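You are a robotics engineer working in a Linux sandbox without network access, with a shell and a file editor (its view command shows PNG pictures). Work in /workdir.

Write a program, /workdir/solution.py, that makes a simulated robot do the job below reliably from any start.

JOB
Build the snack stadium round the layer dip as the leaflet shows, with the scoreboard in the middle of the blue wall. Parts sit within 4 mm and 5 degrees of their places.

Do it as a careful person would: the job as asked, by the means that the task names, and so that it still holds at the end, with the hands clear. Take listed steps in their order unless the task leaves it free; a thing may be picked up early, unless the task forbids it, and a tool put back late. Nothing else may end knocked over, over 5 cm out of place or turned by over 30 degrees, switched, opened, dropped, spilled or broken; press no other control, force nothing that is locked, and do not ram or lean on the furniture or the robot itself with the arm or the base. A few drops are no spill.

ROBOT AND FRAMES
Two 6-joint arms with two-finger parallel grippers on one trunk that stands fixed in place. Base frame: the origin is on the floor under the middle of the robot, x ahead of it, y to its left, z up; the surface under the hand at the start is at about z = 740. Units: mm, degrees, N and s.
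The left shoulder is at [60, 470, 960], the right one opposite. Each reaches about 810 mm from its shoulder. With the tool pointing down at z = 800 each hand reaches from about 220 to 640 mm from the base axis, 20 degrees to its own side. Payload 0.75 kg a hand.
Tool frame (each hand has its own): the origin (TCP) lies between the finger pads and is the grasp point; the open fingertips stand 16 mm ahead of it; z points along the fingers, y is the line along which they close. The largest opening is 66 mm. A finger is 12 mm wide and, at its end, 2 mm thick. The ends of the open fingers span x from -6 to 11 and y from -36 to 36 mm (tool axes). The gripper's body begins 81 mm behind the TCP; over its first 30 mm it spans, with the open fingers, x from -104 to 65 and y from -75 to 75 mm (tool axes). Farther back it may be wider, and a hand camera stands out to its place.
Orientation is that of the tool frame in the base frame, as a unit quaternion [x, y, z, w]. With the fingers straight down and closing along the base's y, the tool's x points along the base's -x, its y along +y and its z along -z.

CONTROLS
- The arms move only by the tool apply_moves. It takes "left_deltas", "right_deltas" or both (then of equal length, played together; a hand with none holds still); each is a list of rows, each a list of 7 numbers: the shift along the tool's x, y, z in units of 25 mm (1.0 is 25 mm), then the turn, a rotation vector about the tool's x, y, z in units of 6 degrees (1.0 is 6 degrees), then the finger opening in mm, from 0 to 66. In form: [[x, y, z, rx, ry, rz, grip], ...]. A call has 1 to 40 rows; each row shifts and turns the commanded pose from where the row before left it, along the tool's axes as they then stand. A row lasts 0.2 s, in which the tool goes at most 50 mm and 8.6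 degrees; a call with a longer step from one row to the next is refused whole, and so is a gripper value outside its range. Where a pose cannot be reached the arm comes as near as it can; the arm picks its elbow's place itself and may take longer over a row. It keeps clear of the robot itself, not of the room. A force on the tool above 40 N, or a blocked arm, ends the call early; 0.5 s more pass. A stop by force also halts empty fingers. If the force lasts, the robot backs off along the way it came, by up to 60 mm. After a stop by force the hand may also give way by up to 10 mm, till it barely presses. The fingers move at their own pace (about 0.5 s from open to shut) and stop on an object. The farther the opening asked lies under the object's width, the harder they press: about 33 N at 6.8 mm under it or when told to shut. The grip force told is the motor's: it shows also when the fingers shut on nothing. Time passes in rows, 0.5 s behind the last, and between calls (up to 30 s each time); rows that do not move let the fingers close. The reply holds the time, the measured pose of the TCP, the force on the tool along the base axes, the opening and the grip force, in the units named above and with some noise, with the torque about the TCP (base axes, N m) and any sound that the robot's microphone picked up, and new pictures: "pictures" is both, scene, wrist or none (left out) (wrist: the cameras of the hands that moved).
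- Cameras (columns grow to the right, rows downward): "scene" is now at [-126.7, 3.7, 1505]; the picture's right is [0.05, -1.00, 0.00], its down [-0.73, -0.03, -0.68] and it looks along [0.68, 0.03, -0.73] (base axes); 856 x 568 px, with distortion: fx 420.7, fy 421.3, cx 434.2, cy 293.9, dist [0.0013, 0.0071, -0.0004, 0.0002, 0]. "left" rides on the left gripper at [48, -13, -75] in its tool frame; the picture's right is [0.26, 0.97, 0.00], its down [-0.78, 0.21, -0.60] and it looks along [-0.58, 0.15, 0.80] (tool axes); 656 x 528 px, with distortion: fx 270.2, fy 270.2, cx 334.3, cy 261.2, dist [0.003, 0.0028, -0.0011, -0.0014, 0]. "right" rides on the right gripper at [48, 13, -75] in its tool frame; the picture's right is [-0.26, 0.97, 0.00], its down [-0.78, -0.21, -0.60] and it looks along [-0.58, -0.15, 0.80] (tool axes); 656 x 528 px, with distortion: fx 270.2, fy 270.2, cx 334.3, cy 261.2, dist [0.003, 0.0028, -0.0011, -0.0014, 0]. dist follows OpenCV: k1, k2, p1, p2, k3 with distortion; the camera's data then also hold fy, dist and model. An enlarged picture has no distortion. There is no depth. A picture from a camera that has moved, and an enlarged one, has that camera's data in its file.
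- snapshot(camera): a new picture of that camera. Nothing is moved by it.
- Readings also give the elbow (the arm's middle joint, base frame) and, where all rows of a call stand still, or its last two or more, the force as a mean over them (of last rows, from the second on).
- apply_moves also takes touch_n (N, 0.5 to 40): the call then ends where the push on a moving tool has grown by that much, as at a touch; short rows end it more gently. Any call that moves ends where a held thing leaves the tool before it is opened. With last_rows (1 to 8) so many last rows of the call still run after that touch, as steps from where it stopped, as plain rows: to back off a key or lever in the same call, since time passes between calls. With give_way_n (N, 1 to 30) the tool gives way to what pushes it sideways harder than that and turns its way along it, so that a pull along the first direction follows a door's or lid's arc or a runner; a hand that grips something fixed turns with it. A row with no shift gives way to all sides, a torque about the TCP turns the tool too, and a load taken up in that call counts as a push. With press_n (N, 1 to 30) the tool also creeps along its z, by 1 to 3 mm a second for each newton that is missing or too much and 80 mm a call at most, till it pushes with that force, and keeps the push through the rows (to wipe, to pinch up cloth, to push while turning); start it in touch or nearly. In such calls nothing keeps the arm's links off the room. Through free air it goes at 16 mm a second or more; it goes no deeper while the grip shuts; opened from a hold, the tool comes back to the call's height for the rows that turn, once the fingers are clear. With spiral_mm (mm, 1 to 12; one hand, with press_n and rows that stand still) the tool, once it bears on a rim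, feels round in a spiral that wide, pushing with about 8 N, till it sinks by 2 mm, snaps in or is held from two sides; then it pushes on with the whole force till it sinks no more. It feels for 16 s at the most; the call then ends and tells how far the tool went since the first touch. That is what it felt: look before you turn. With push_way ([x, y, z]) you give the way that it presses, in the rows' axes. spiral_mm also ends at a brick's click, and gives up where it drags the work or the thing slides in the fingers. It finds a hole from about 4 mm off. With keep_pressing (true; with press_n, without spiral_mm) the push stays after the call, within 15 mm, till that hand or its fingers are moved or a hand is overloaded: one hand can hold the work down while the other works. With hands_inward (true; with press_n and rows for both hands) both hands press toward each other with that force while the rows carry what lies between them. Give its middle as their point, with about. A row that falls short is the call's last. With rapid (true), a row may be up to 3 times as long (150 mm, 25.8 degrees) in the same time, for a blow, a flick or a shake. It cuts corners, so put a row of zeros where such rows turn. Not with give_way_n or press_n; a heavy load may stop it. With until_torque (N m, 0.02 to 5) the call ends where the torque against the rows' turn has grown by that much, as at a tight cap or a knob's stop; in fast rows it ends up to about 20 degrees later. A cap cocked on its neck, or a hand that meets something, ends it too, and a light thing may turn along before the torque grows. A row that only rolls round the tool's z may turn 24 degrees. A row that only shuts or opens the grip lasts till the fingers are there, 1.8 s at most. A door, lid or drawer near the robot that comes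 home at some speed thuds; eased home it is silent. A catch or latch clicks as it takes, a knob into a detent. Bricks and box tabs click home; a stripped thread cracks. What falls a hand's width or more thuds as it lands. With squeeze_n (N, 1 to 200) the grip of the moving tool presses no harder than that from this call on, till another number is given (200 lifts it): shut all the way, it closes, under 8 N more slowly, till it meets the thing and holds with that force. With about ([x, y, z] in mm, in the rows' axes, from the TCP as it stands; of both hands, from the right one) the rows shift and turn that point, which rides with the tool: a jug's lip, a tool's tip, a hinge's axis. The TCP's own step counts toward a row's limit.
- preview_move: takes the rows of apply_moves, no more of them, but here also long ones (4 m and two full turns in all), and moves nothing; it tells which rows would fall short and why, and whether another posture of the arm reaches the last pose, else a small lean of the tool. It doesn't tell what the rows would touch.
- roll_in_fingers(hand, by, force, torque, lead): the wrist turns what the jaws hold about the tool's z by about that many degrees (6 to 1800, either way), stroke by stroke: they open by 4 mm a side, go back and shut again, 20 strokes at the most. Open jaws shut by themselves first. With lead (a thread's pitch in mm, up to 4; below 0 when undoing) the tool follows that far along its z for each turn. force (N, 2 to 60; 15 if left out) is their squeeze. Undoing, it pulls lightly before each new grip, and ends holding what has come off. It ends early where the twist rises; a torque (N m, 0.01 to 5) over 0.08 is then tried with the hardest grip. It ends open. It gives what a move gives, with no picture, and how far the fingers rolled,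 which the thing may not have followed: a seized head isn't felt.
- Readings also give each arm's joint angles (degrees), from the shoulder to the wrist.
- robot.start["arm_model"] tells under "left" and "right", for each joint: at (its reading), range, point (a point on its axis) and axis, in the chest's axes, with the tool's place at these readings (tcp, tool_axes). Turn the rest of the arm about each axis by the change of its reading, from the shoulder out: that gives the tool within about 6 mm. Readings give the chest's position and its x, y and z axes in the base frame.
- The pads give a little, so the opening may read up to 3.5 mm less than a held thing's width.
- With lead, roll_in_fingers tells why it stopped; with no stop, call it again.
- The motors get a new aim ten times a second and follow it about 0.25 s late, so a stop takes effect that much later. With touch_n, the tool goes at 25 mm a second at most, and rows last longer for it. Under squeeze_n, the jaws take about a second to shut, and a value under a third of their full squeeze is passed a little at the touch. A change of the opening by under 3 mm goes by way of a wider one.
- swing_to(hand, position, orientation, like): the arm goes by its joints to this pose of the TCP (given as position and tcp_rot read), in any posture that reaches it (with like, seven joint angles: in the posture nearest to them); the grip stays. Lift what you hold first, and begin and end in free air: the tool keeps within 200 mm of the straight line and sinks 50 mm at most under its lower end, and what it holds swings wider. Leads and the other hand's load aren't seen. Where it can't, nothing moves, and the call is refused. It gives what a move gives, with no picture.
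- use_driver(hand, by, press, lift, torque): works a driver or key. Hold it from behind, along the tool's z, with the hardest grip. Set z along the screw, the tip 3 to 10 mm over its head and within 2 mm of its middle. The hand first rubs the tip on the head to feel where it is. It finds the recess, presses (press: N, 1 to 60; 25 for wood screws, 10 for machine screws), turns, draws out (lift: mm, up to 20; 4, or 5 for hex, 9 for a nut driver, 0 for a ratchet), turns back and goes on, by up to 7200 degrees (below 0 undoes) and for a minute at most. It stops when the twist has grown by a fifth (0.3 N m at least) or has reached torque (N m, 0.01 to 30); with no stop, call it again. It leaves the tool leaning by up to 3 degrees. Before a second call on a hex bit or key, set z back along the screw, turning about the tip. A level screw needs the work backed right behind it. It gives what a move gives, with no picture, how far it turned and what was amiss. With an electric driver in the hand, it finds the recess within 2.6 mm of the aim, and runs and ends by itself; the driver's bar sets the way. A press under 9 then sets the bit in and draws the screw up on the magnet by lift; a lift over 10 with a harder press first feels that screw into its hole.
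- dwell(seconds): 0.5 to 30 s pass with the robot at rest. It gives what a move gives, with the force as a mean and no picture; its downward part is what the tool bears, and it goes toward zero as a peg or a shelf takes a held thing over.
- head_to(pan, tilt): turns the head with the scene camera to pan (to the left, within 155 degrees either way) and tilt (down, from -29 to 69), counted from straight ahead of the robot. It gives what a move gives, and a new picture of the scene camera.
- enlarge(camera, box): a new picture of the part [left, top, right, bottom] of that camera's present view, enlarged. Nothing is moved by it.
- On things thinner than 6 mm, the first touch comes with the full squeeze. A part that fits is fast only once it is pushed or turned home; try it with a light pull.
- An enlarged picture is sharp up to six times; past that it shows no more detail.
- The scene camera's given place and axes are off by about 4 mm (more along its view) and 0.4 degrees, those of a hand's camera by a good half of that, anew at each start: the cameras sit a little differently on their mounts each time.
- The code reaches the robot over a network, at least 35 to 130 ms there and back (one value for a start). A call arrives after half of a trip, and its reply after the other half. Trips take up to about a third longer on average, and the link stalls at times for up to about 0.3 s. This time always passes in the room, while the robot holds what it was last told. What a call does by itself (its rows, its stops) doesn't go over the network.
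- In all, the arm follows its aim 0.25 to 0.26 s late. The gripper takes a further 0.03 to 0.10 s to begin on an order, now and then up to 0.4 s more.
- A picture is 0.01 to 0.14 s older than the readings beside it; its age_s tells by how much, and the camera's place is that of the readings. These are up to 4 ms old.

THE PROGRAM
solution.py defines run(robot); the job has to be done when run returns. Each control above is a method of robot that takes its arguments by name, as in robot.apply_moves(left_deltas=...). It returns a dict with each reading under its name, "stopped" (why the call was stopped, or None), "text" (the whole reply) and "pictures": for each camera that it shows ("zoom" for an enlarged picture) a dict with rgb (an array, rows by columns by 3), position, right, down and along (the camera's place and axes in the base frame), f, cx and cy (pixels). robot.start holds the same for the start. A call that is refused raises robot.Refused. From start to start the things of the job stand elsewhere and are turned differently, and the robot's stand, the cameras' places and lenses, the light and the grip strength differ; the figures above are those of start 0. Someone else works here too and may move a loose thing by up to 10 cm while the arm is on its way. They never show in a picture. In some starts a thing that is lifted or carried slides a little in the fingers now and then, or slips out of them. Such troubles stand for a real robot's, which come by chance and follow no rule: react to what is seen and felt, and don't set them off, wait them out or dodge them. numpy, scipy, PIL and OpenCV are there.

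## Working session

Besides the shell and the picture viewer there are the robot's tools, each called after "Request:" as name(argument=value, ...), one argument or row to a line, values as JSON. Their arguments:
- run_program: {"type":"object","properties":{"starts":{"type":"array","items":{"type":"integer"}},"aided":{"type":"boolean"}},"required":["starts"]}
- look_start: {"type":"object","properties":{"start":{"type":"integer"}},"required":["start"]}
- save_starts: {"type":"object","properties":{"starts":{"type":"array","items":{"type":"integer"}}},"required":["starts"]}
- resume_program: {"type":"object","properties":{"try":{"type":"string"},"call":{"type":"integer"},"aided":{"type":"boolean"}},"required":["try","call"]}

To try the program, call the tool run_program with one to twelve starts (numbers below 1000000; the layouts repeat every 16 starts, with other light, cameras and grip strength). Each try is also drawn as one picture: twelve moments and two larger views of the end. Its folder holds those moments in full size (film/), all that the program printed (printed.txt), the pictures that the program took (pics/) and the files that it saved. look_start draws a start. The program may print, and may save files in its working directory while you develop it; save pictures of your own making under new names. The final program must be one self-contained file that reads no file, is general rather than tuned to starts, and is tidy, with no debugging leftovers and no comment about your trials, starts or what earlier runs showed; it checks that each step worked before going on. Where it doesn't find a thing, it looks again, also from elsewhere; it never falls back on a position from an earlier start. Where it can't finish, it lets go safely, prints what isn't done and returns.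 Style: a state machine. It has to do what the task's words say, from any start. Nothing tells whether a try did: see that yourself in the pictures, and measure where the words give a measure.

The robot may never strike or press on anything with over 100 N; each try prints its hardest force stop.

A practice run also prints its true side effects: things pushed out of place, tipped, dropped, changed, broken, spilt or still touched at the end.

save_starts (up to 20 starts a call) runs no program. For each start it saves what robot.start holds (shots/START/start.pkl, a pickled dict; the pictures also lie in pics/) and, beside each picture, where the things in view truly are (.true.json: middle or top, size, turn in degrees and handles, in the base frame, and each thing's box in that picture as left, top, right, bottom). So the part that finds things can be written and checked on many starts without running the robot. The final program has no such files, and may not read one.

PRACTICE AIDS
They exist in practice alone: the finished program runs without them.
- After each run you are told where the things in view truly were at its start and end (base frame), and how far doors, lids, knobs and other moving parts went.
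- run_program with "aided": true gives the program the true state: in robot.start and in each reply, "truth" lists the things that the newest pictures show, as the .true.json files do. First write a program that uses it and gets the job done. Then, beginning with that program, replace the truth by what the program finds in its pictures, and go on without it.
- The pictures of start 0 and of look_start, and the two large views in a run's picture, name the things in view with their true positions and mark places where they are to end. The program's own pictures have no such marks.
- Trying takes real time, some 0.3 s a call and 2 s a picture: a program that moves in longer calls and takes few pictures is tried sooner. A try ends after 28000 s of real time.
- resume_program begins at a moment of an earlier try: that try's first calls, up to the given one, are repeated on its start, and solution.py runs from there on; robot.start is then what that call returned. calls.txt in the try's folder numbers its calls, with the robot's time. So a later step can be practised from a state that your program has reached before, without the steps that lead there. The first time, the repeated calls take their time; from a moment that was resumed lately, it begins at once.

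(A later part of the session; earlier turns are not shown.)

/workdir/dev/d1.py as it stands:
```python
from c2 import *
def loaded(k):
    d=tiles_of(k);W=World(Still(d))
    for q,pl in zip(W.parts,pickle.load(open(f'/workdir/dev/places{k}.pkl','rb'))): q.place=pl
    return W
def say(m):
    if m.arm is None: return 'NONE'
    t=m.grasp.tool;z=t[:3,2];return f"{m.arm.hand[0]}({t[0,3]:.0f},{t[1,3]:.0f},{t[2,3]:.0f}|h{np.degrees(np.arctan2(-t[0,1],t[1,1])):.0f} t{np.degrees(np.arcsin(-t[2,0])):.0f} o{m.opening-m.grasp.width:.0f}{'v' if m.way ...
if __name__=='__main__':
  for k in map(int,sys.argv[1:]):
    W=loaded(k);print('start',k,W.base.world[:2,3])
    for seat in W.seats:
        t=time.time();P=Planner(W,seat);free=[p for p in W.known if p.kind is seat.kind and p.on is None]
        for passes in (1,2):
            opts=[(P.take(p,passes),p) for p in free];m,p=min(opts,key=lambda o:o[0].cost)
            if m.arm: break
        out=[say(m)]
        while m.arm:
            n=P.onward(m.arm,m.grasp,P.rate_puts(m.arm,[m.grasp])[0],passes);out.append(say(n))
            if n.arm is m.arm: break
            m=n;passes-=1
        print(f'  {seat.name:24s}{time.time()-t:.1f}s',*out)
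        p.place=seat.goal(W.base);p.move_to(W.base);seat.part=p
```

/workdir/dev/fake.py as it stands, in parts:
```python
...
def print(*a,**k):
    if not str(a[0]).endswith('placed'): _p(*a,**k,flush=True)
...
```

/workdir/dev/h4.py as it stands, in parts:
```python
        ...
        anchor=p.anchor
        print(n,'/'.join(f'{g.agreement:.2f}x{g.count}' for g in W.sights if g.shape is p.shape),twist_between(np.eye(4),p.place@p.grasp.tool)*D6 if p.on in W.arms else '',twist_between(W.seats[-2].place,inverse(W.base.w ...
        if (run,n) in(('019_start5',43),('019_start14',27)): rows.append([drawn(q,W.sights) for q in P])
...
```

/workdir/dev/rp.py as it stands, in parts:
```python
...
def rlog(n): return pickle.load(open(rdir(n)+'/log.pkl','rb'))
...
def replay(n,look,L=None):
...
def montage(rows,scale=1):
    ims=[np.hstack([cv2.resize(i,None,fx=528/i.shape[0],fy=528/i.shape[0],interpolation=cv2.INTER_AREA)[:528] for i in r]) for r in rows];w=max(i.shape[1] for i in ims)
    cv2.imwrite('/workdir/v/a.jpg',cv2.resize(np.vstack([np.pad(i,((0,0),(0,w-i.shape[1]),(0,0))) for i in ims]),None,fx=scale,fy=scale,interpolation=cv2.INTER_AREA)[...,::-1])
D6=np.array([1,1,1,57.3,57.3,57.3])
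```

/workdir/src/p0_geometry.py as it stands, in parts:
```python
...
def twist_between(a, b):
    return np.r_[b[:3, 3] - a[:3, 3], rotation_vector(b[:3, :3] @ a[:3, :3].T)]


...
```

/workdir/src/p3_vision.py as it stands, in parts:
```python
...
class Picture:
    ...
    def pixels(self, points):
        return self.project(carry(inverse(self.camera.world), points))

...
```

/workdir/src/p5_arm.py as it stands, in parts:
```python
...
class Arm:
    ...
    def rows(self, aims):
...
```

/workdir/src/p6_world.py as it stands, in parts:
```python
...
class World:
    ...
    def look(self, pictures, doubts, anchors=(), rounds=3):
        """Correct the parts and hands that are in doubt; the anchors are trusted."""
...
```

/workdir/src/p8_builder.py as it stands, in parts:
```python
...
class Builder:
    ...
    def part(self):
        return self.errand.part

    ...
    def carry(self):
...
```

View /workdir/v/a.jpg

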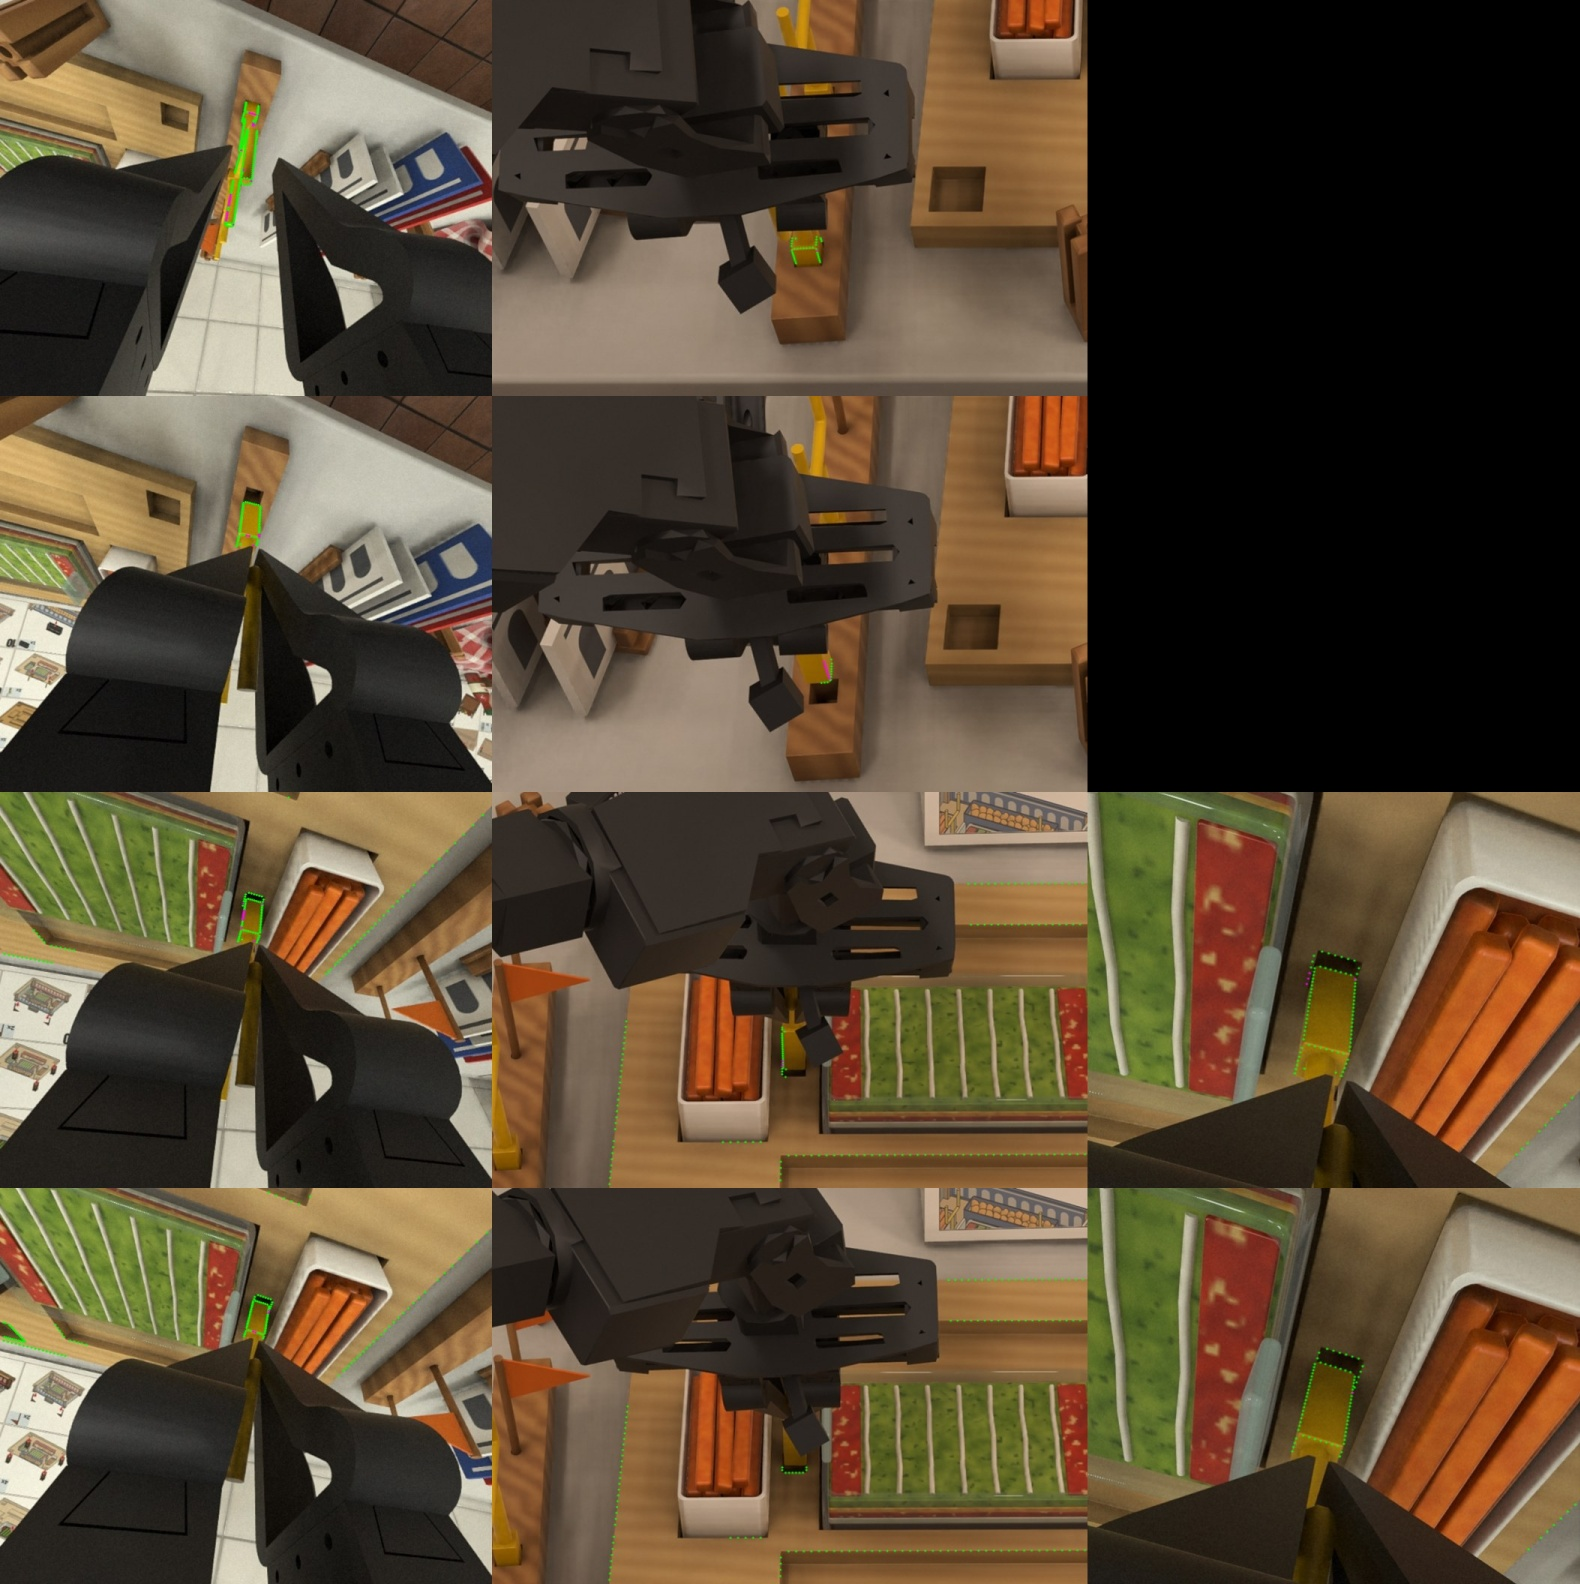

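```bash
cd /workdir; cat dev/rp.py; cat src/p3_vision.py
```

```text
"""replay helpers: load a run's log"""
import os;os.environ['OMP_NUM_THREADS']='1'
from d1 import *
from PIL import Image
def rdir(n): return glob.glob(f'/workdir/runs/{n:03d}_*')[0] if isinstance(n,int) else '/workdir/runs/'+n
def rlog(n): return pickle.load(open(rdir(n)+'/log.pkl','rb'))
def rpic(n,no,cam):
    f=f'{rdir(n)}/pics/{no:03d}_{cam}';j=json.load(open(f+'.json'))
    return f,j
class Rob:
    def __init__(s,start): s.start=start
def restore(B,S):
    W=B.world;T=W.parts+W.arms
    for p,(pl,on,rise,sh) in zip(W.parts,S['parts']): p.place,p.on,p.rise,p.shifts=pl,None if on is None else T[on],rise,sh
    for p,(an,g) in zip(W.parts,S['holds']): p.anchor,p.grasp=an,g and Grasp(**g)
    W.seats[:]=[s for s in W.seats if s.name in S['names']]
    for s,i in zip(W.seats,S['seats']): s.part=None if i is None else T[i]
    for a,d in zip(W.arms,S['arms']):
        a.assume(d['errors'])
        for k,v in d.items(): setattr(a,k,v)
    B.foreman.prepared=S['prepared']
    W.overview=Picture(B.robot.start['pictures']['scene'],S['head'][1]);W.overview.camera=Frame(S['head'][0])
def replay(n,look,L=None):
    L=L or rlog(n);e=[l for l in L['looks'] if l['n']==look][0];B=Builder(Rob(L['start']));restore(B,e['S']);W=B.world;T=W.parts+W.arms
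    files=sorted(glob.glob(rdir(n)+'/pics/*.json'));P=[]
    for no,hand,data in e['pics']:
        f=[f for f in files if f.endswith((f'_{hand}.json','_zoom.json')) and np.allclose(json.load(open(f))['position'],data['position'],atol=.06) and abs(json.load(open(f))['cx']-data['cx'])<.06]
        f=min(f,key=lambda f:abs(int(os.path.basename(f).split('_')[0])-(no or 0)))
        d=dict(data,rgb=np.array(Image.open(f[:-4]+'png').convert('RGB')))
        if hand:
            P.append(W.from_hand(W.arms[hand=='right'],d))
        else: P.append(W.from_head(d))
    return B,P,{T[i]:d for i,d in e['doubts']}
def pano(n,W):
    fs=sorted(glob.glob(rdir(n)+'/pics/*zoom.json'))[:6]
    W.table_view=W.from_head(stitched([dict(json.load(open(f)),rgb=np.array(Image.open(f[:-4]+'png').convert('RGB'))) for f in fs]))
def drawn(pic,sights):
    im=pic.rgb.copy()
    for s in sights:
        if s.picture is pic and s.count:
            for p,w in zip(s.pixels,getattr(s,'support',np.zeros(s.count))): cv2.circle(im,(int(p[0]*16),int(p[1]*16)),14,(0,255,0) if w>0.5 else (255,0,255),-1,cv2.LINE_AA,4)
    return im
def montage(rows,scale=1):
    ims=[np.hstack([cv2.resize(i,None,fx=528/i.shape[0],fy=528/i.shape[0],interpolation=cv2.INTER_AREA)[:528] for i in r]) for r in rows];w=max(i.shape[1] for i in ims)
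    cv2.imwrite('/workdir/v/a.jpg',cv2.resize(np.vstack([np.pad(i,((0,0),(0,w-i.shape[1]),(0,0))) for i in ims]),None,fx=scale,fy=scale,interpolation=cv2.INTER_AREA)[...,::-1])
D6=np.array([1,1,1,57.3,57.3,57.3])
# ---------------------------------------------------------------------------
# Vision: fit the poses of known shapes, and of cameras, to the edges in pictures
# ---------------------------------------------------------------------------

class Frame:
    """A pose in its parent, free to move within the spread of its prior."""

    def __init__(self, prior, freedom=None, parent=None):
        self.prior, self.parent = prior, parent
        self.freedom = np.zeros((6, 0)) if freedom is None else freedom
        self.value = np.zeros(self.freedom.shape[1])
        self.covariance = self.freedom @ self.freedom.T

    @property
    def local(self):
        return nudged(self.prior, self.freedom @ self.value)

    @property
    def world(self):
        return self.local if self.parent is None else self.parent.world @ self.local

    @property
    def chain(self):
        return [self] + ([] if self.parent is None else self.parent.chain)


class Picture:
    def __init__(self, data, white=None):
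        self.rgb = np.asarray(data["rgb"])
        self.focal = np.array([data["f"], data.get("fy") or data["f"]], float)
        self.centre = np.array([data["cx"], data["cy"]], float) - PIXEL_CENTRE
        self.lens = np.zeros(5) if data.get("dist") is None else np.asarray(data["dist"], float)
        axes = np.column_stack([data["right"], data["down"], data["along"]])
        self.told = pose(data["position"], Rotation.from_matrix(axes).as_matrix())
        self.size = np.array(self.rgb.shape[1::-1])
        self.white = white_of(self.rgb) if white is None else white
        self.image = self.rgb.astype(np.float32) * (170 / self.white).astype(np.float32)
        self.clear_to = np.full(self.rgb.shape[:2], np.inf, np.float32)
        self.camera, self.arm, self.covers = Frame(self.told), None, []

    def project(self, points):
        """Pixels of points that are given in the camera's frame."""
        flat = np.clip(points[..., :2] / np.maximum(points[..., 2:], 1.0), -3, 3)
        k1, k2, p1, p2, k3 = self.lens
        x, y = flat[..., 0], flat[..., 1]
        r = np.minimum(x * x + y * y, 4.0)
        gain = 1 + r * (k1 + r * (k2 + r * k3))
        bent = np.stack([x * gain + 2 * p1 * x * y + p2 * (r + 2 * x * x),
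                         y * gain + 2 * p2 * x * y + p1 * (r + 2 * y * y)], -1)
        return bent * self.focal + self.centre

    def pixels(self, points):
        return self.project(carry(inverse(self.camera.world), points))

    def box_round(self, points, zoom, margin=14):
        """The corners of a box of the picture's shape that shows some points, enlarged that much at most."""
        pixels = self.pixels(points)
        half = self.size * np.clip((np.ptp(pixels, axis=0) / 2 + margin) / self.size, 0.5 / zoom, 0.5).max()
        middle = np.clip((pixels.min(0) + pixels.max(0)) / 2, half, self.size - half)
        return middle - half, middle + half

    def on_plane(self, pixels, height):
        """Where the rays through pixels meet a level plane."""
        pixels = np.asarray(pixels, float)
        rays = np.concatenate([(pixels - self.centre) / self.focal, np.ones_like(pixels[..., :1])], -1)
        rays[..., :2] -= (self.project(rays * 100) - pixels) / self.focal
        eye = self.camera.world
        rays = rays @ eye[:3, :3].T
        return eye[:3, 3] + rays * (height - eye[2, 3]) / np.minimum(rays[..., 2:], -1e-3)

    def hide(self, pieces, margin, side=np.min):
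        """Note how far the view is clear: to the near or the far side of convex pieces, each given by its corners."""
        depth = np.full_like(self.clear_to, np.inf)
        pieces = [carry(inverse(self.camera.world), corners) for corners in pieces]
        for points in sorted(pieces, key=lambda points: -side(points[:, 2])):
            front, back = points[points[:, 2] >= 4, None], points[points[:, 2] < 4]
            if len(front):
                cuts = front + (back - front) * (4 - front[..., 2:]) / (back - front)[..., 2:]
                points = np.vstack([front[:, 0], cuts.reshape(-1, 3)])
                pixels = np.clip(points[:, :2] / points[:, 2:] * self.focal + self.centre, -3e4, 3e4)
                cv2.fillConvexPoly(depth, cv2.convexHull(np.rint(pixels).astype(np.int32)), side(points[:, 2]))
        size = 2 * int(margin) + 1
        self.clear_to = np.minimum(self.clear_to, cv2.erode(depth, np.ones((size, size), np.uint8)))

    def shows(self, pixels, depth, margin=3):
        within = ((pixels >= margin) & (pixels < self.size - 1 - margin)).all(-1)
        index = np.clip(np.rint(pixels).astype(int), 0, self.size - 1)
        return within & (self.clear_to[index[..., 1], index[..., 0]] > depth)

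    def sample(self, pixels):
        pixels = pixels.astype(np.float32)
        return cv2.remap(self.image, pixels[..., 0], pixels[..., 1], cv2.INTER_LINEAR,
                         borderMode=cv2.BORDER_REPLICATE)


PIXEL_CENTRE = 0.5
SHAPE_DOUBT = 0.2
PALETTE = np.array(list(COLOURS.values()))


def white_of(rgb):
    """The colour of the table and the tiles: the commonest light grey of a picture."""
    pixels = rgb[::4, ::4].reshape(-1, 3).astype(float) + 1
    pixels = pixels[pixels.sum(1) > 0.6 * np.percentile(pixels.sum(1), 90)]
    tint = np.log(pixels[:, ::2] / pixels[:, 1:2])
    centre = np.array([0.04, -0.08])
    for reach in (0.25, 0.12, 0.06):
        near = np.linalg.norm(tint - centre, axis=1) < reach
        if near.sum() < 50:
            break
        centre = np.median(tint[near], 0)
    return np.exp([centre[0], 0, centre[1]]) * np.median(pixels[near if near.any() else ~near, 1])


def likeness(colours, paint):
    """How much balanced colours look like paints (rows of the palette), from 0 to 1."""
    logs = np.log(colours + 8.0)
    red = (logs[..., 0] - logs[..., 1] - paint[..., 0]) / paint[..., 2]
    blue = (logs[..., 2] - logs[..., 1] - paint[..., 1]) / paint[..., 3]
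    light = colours.max(-1) / 170
    beyond = np.maximum(paint[..., 4] / np.maximum(light, 1e-3), light / paint[..., 5])
    beyond = np.maximum(beyond - 1, 0) / 0.2
    return np.exp(-0.5 * ((red ** 2 + blue ** 2) / 2 + beyond ** 2))


def blocked(eye, points, solids):
    """Whether the line from the eye to each point passes through one of (boxes, pose)."""
    result = np.zeros(len(points), bool)
    for boxes, place in solids:
        into = inverse(place)
        origin = carry(into, eye)
        rays = carry(into, points) - origin
        rays = np.where(np.abs(rays) < 1e-9, 1e-9, rays)
        outer = np.array([[boxes[:, 0].min(0), boxes[:, 1].max(0)]])
        near = np.flatnonzero(~result & pierced(origin, rays, outer))
        if len(near):
            result[near] = pierced(origin, rays[near], boxes)
    return result


def pierced(origin, rays, boxes):
    low = (boxes[:, 0] + 0.15 - origin) / rays[:, None]
    high = (boxes[:, 1] - 0.15 - origin) / rays[:, None]
    enter, leave = np.minimum(low, high).max(2), np.maximum(low, high).min(2)
    end = 1 - 1.0 / np.linalg.norm(rays, axis=1)[:, None]
    return ((enter < leave) & (leave > 0) & (enter < end)).any(1)


class Sight:
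    """One shape, at the pose of a frame, as one picture should show it."""

    def __init__(self, picture, shape, frame, covers=(), weight=1.0, most=260):
        self.picture, self.shape, self.frame, self.covers = picture, shape, frame, covers
        self.weight, self.most = weight, most
        self.count = 0
        self.agreement = 0.0

    def lay_out(self, solids):
        """Pick the samples that are in view, with their pixels and outward normals."""
        shape, picture, place = self.shape, self.picture, self.frame.world
        camera = picture.camera.world
        towards = unit(carry(inverse(place), camera[:3, 3]) - shape.point)
        facing = np.array([(shape.first * towards).sum(1), (shape.second * towards).sum(1)])
        corner = shape.kind <= HORIZON
        crease = corner & (facing > 0.06).all(0)
        seen = np.where(corner, (facing > 0.06).any(0), (shape.kind == ROD) | (facing[0] > 0.1))
        seen &= ~(crease & ((shape.radius > 1.6) | (shape.kind == HORIZON)))
        out = unit(np.cross(shape.along, towards))
        lead = np.where((corner & ~crease)[:, None], shape.first + shape.second, shape.second)
        out *= np.where((out * lead).sum(1) < 0, -1, 1)[:, None]
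        bulge = np.where(crease[:, None], (shape.first + shape.second) * 0.7071, out)
        points = carry(place, shape.point + bulge * shape.radius[:, None])
        local = carry(inverse(camera), points)
        pixels = picture.project(local)
        seen &= (local[:, 2] > 25) & picture.shows(pixels, local[:, 2]) & (np.abs((shape.along * towards).sum(1)) < 0.985)
        index = np.flatnonzero(seen)
        index = index[~blocked(camera[:3, 3], points[index], [*solids, *self.covers, *picture.covers, (shape.boxes, place)])]
        if len(index) > self.most:
            index = index[np.linspace(0, len(index) - 1, self.most).astype(int)]
        self.index, self.count = index, len(index)
        self.points, self.pixels, self.crease = points[index], pixels[index], crease[index]
        self.depth = local[index, 2:]
        steps = [(picture.project(local[index] + 0.1 * camera[axis, :3]) - self.pixels) / 0.1
                 for axis in range(3)]
        motion = np.stack(steps, -1)
        tangent = np.einsum("nij,nj->ni", motion, shape.along[index] @ place[:3, :3].T)
        self.reach = np.clip(np.linalg.norm(tangent, axis=1) * 1.2, 1.0, 4.0)
        self.tangent = unit(tangent)
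        normal = self.tangent[:, ::-1] * (1, -1)
        outward = np.einsum("nij,nj->ni", motion, out[index] @ place[:3, :3].T)
        self.normal = normal * np.where((normal * outward).sum(1) < 0, -1, 1)[:, None]
        self.gradient = np.einsum("ni,nij->nj", self.normal, motion)
        self.blur = np.hypot(1, SHAPE_DOUBT * np.linalg.norm(self.gradient, axis=1))[:, None]

    def jacobian(self, frames):
        """How the samples move along their normals with the free values of the frames."""
        blocks = []
        for frame in frames:
            sign = (frame in self.frame.chain) - (frame in self.picture.camera.chain)
            axes = np.eye(3) if frame.parent is None else frame.parent.world[:3, :3]
            moment = np.cross(self.points - frame.world[:3, 3], self.gradient)
            blocks.append(sign * np.hstack([self.gradient @ axes, moment @ axes]) @ frame.freedom)
        return np.hstack(blocks) if blocks else np.zeros((self.count, 0))

    def find_edges(self, width, most=4):
        """The likeliest edges along each sample's normal: their offsets and merits."""
        picture = self.picture
        steps = np.arange(-width - 4, width + 5)
        line = self.pixels[:, None] + steps[:, None] * self.normal[:, None]
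        aside = (self.tangent * self.reach[:, None])[:, None]
        profile = sum(picture.sample(line + k * aside) for k in np.linspace(-1, 1, 5)) / 5
        slope = np.linalg.norm(profile[:, 2:] - profile[:, :-2], axis=2)
        before, here, after = slope[:, 2:-4], slope[:, 3:-3], slope[:, 4:-2]
        peak = (here > before) & (here >= after)
        offset = steps[4:-4] + 0.5 * (before - after) / np.minimum(before + after - 2 * here, -1e-6)
        inner, outer = profile[:, 2:-6], profile[:, 6:-2]
        contrast = here / (np.maximum(inner.max(2), outer.max(2)) + 40)
        merit = peak * contrast ** 2 / (contrast ** 2 + 0.05 ** 2) * picture.shows(line[:, 4:-4], self.depth, 1)
        paint = PALETTE[self.shape.paint[self.index]][:, None]
        within, beyond = likeness(inner, paint), likeness(outer, paint)
        brink = (self.shape.kind[self.index] == BRINK)[:, None]
        darker = outer.sum(2) < inner.sum(2)
        merit *= within * np.where(self.crease[:, None], 0.7 * beyond,
                                   np.where(brink, darker, 1 - 0.4 * beyond))
        best = np.argsort(-merit * (1 - 0.2 * np.abs(steps[4:-4]) / width), axis=1)[:, :most]
        return np.take_along_axis(offset, best, 1), np.take_along_axis(merit, best, 1)


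def fit(sights, solids=(), search=True, rounds=3):
    """Move the free frames until the sights agree with their pictures.

    Solids are (shape, frame) pairs that may hide an edge."""
    frames = [f for s in sights for f in s.frame.chain + s.picture.camera.chain if len(f.value)]
    frames = list(dict.fromkeys(frames))
    ends = np.cumsum([len(f.value) for f in frames])
    for turn in range(rounds):
        wide = search and turn == 0
        for sight in sights:
            sight.lay_out([(s.boxes, f.world) for s, f in solids if f is not sight.frame])
        live = [s for s in sights if s.count]
        if not live or not frames:
            break
        jacobian = np.vstack([s.jacobian(frames) for s in live])
        width = np.percentile(np.linalg.norm(jacobian, axis=1), 80) * 3 if wide else 4
        width = int(np.clip(width, 4, 70))
        found = [s.find_edges(width, 6 if width > 12 else 3) for s in live]
        offsets, merits = (np.vstack(part) for part in zip(*found))
        weights = np.concatenate([np.full(s.count, s.weight) for s in live])
        value = np.concatenate([f.value for f in frames])
        blur = np.vstack([s.blur for s in live])
        offsets, jacobian = (offsets + (jacobian @ value)[:, None]) / blur, jacobian / blur
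        if width > 5:
            value = best_guess(jacobian, offsets, merits * weights[:, None], width)
        value, covariance, support = polish(jacobian, offsets, merits, weights, value)
        for frame, end in zip(frames, ends):
            own = slice(end - len(frame.value), end)
            frame.value = value[own]
            frame.covariance = frame.freedom @ covariance[own, own] @ frame.freedom.T
        for sight, share in zip(live, np.split(support, np.cumsum([s.count for s in live])[:-1])):
            sight.support, sight.agreement = share, share.mean()


def best_guess(jacobian, offsets, merits, width, count=160):
    """Let guesses from all over the prior slide onto edges, and return the best."""
    every = max(1, len(jacobian) // 220)
    jacobian, offsets, merits = (a[::every].astype(np.float32) for a in (jacobian, offsets, merits))
    size = jacobian.shape[1]
    guesses = np.random.default_rng(0).normal(size=(count, size)).astype(np.float32) * 1.2
    guesses[:count // 4] *= 0.4
    guesses[0] = 0
    outer = (jacobian[:, :, None] * jacobian[:, None]).reshape(len(jacobian), -1)
    for stage, sigma in enumerate(np.geomspace(max(width / 6, 2.0), 1.2, 9).tolist()):
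        miss = offsets - (guesses @ jacobian.T)[..., None]
        share = merits * np.exp(-0.5 * (miss / sigma) ** 2)
        score = share.max(2).sum(1) - 0.5 * (guesses ** 2).sum(1)
        if stage in (4, 6):
            kept = np.argsort(-score)[:len(guesses) // 2]
            guesses, miss, share, score = guesses[kept], miss[kept], share[kept], score[kept]
        share /= (share.sum(2, keepdims=True) + 0.15) * sigma ** 2 * 4
        normal = (share.sum(2) @ outer).reshape(-1, size, size) + np.eye(size, dtype=np.float32)
        pull = (share * miss).sum(2) @ jacobian - guesses
        guesses = guesses + np.linalg.solve(normal, pull[..., None])[..., 0]
    return guesses[np.argmax(score)].astype(float)


def polish(jacobian, offsets, merits, weights, value):
    """Robust least squares on the nearest edges: values, their covariance, each sample's support."""
    for sigma in (1.8, 1.4, 1.1, 0.9, 0.8, 0.7):
        miss = offsets - (jacobian @ value)[:, None]
        share = merits * np.exp(-0.5 * (miss / sigma) ** 2)
        share *= weights[:, None] / (share.sum(1, keepdims=True) + 0.15)
        normal = (jacobian.T * share.sum(1)) @ jacobian + np.eye(len(value))
        value = value + np.linalg.solve(normal, (share * miss).sum(1) @ jacobian - value)
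    support = (np.minimum(merits * 4, 1) * np.exp(-0.5 * (miss / 1.2) ** 2)).max(1)
    return value, np.linalg.inv(normal), support
```

```bash
cd /workdir/dev; cat > /tmp/t.py <<'EOF'
from rp import *
L=rlog('020_start5');rows=[];anchor=None
for n in (34,35,37,38):
  B,P,D=replay('020_start5',n,L);W=B.world;part=next(iter(D))
  if anchor is None: anchor=part.anchor.copy();print(np.round(anchor,2))
  st=part.on.stand
  for sc in (1,2.5,6):
    part.place=anchor.copy();part.on.stand=st
    s=W.look(P,{t:d*(sc if t is part else 1) for t,d in D.items()})
    print(n,sc,[f'{g.agreement:.2f}x{g.count}' for g in W.sights],twist_between(anchor,part.place)*D6)
    if sc==1 and n in(34,38):
        ims=[]
        for p in P:
            c=p.pixels(carry(part.world,np.array([[0,0,16.]])))[0].astype(int);r=int(p.focal[0]*(0.18 if p.arm else .03))
            im=cv2.resize(p.rgb[max(c[1]-r,0):c[1]+r,c[0]-r:c[0]+r],None,fx=264/r,fy=264/r,interpolation=cv2.INTER_CUBIC)
            for g in W.sights:
                if g.picture is p and g.count:
                    for q,w in zip(g.pixels,g.support): cv2.circle(im,tuple(((q-(c[0]-r,max(c[1]-r,0))+.5)*264/r).astype(int)),2,(0,255,0) if w>.5 else (255,0,255),-1)
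            ims.append(im)
        rows.append(ims)
montage(rows,.8)
EOF
PYTHONPATH=. python3 /tmp/t.py
```

```text
Traceback (most recent call last):
  File "/tmp/t.py", line 1, in <module>
    from rp import *
  File "/workdir/dev/rp.py", line 3, in <module>
    from d1 import *
  File "/workdir/dev/d1.py", line 1, in <module>
    from c2 import *
  File "/workdir/dev/c2.py", line 1, in <module>
    from lib import *
  File "/workdir/dev/lib.py", line 3, in <module>
    exec(compile(open(_f).read(),_f,'exec'))
    ~~~~^^^^^^^^^^^^^^^^^^^^^^^^^^^^^^^^^^^^
  File "/workdir/src/p0_geometry.py", line 8, in <module>
    import cv2
ModuleNotFoundError: No module named 'cv2'
```

View /workdir/v/a.jpg

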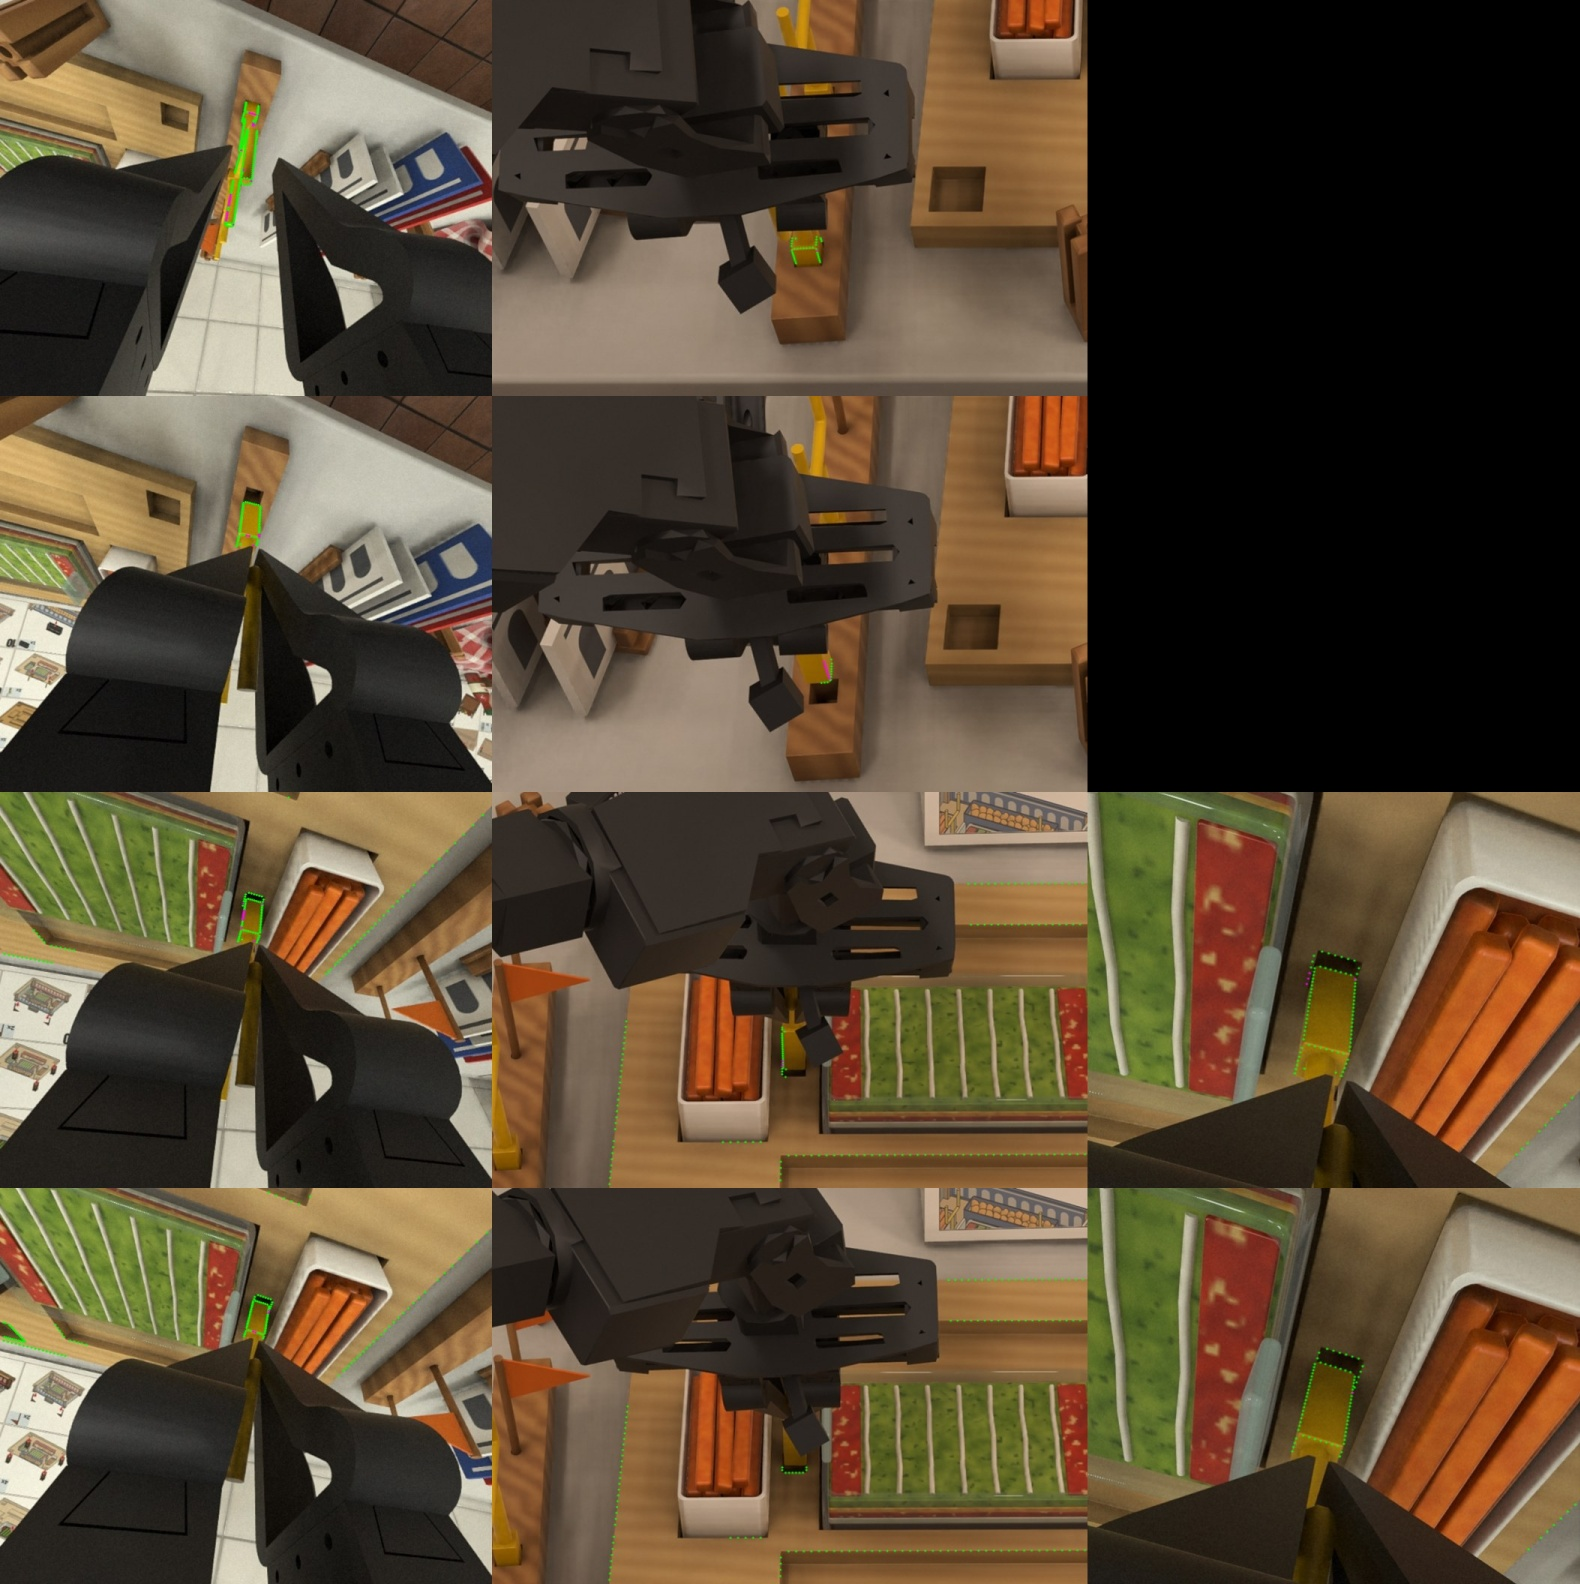

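```bash
cd /workdir/dev; rm -f ../v/a.jpg; cp /tmp/t.py t.py; python3 t.py
```

```text
[[ 0.    0.94 -0.34  5.  ]
 [ 1.   -0.    0.    0.  ]
 [-0.   -0.34 -0.94 85.97]
 [ 0.    0.    0.    1.  ]]
34 1 ['0.79x70', '0.67x23'] [ 1.08 -2.12 -2.56  1.49  1.7  -1.03]
34 2.5 ['0.80x68', '0.67x23'] [ 2.09 -2.74 -6.3   2.02  1.84 -1.85]
34 6 ['0.86x67', '0.66x23'] [  3.14  -3.16 -11.21   1.63   0.42  -1.88]
35 1 ['0.96x71', '0.96x35', '0.99x260', '0.99x260'] [ 0.54 -1.62 -0.95  1.13  0.39 -0.31]
35 2.5 ['0.86x71', '0.96x35', '0.99x260', '0.99x260'] [ 0.79 -1.75 -1.91  1.23  0.07 -0.29]
35 6 ['0.95x71', '0.96x35', '0.99x260', '0.99x260'] [ 1.05 -1.87 -2.76  1.44  0.9   0.01]
37 1 ['0.84x69', '0.95x22', '0.93x69', '0.97x83', '0.98x127', '0.95x29'] [ 1.39 -1.89 -3.89  1.26  1.45 -0.61]
37 2.5 ['0.84x68', '0.92x21', '0.96x69', '0.97x83', '0.97x129', '0.93x29'] [ 1.74 -2.09 -5.5   1.45  1.05 -0.25]
37 6 ['0.84x68', '0.91x21', '0.96x69', '0.97x83', '0.97x129', '0.92x29'] [ 1.84 -2.14 -5.98  1.47  0.9  -0.2 ]
38 1 ['0.81x68', '0.97x24', '0.93x69', '0.98x74', '0.96x119', '0.86x24'] [ 1.36 -0.92 -3.95  0.65  1.48 -0.29]
38 2.5 ['0.84x68', '0.99x24', '0.97x68', '0.97x71', '0.96x118', '0.85x23'] [ 1.81 -1.14 -5.98  0.66  1.01 -0.41]
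38 6 ['0.84x68', '0.99x24', '0.96x68', '0.97x71', '0.96x119', '0.89x23'] [ 1.92 -1.2  -6.56  0.63  0.81 -0.4 ]
```

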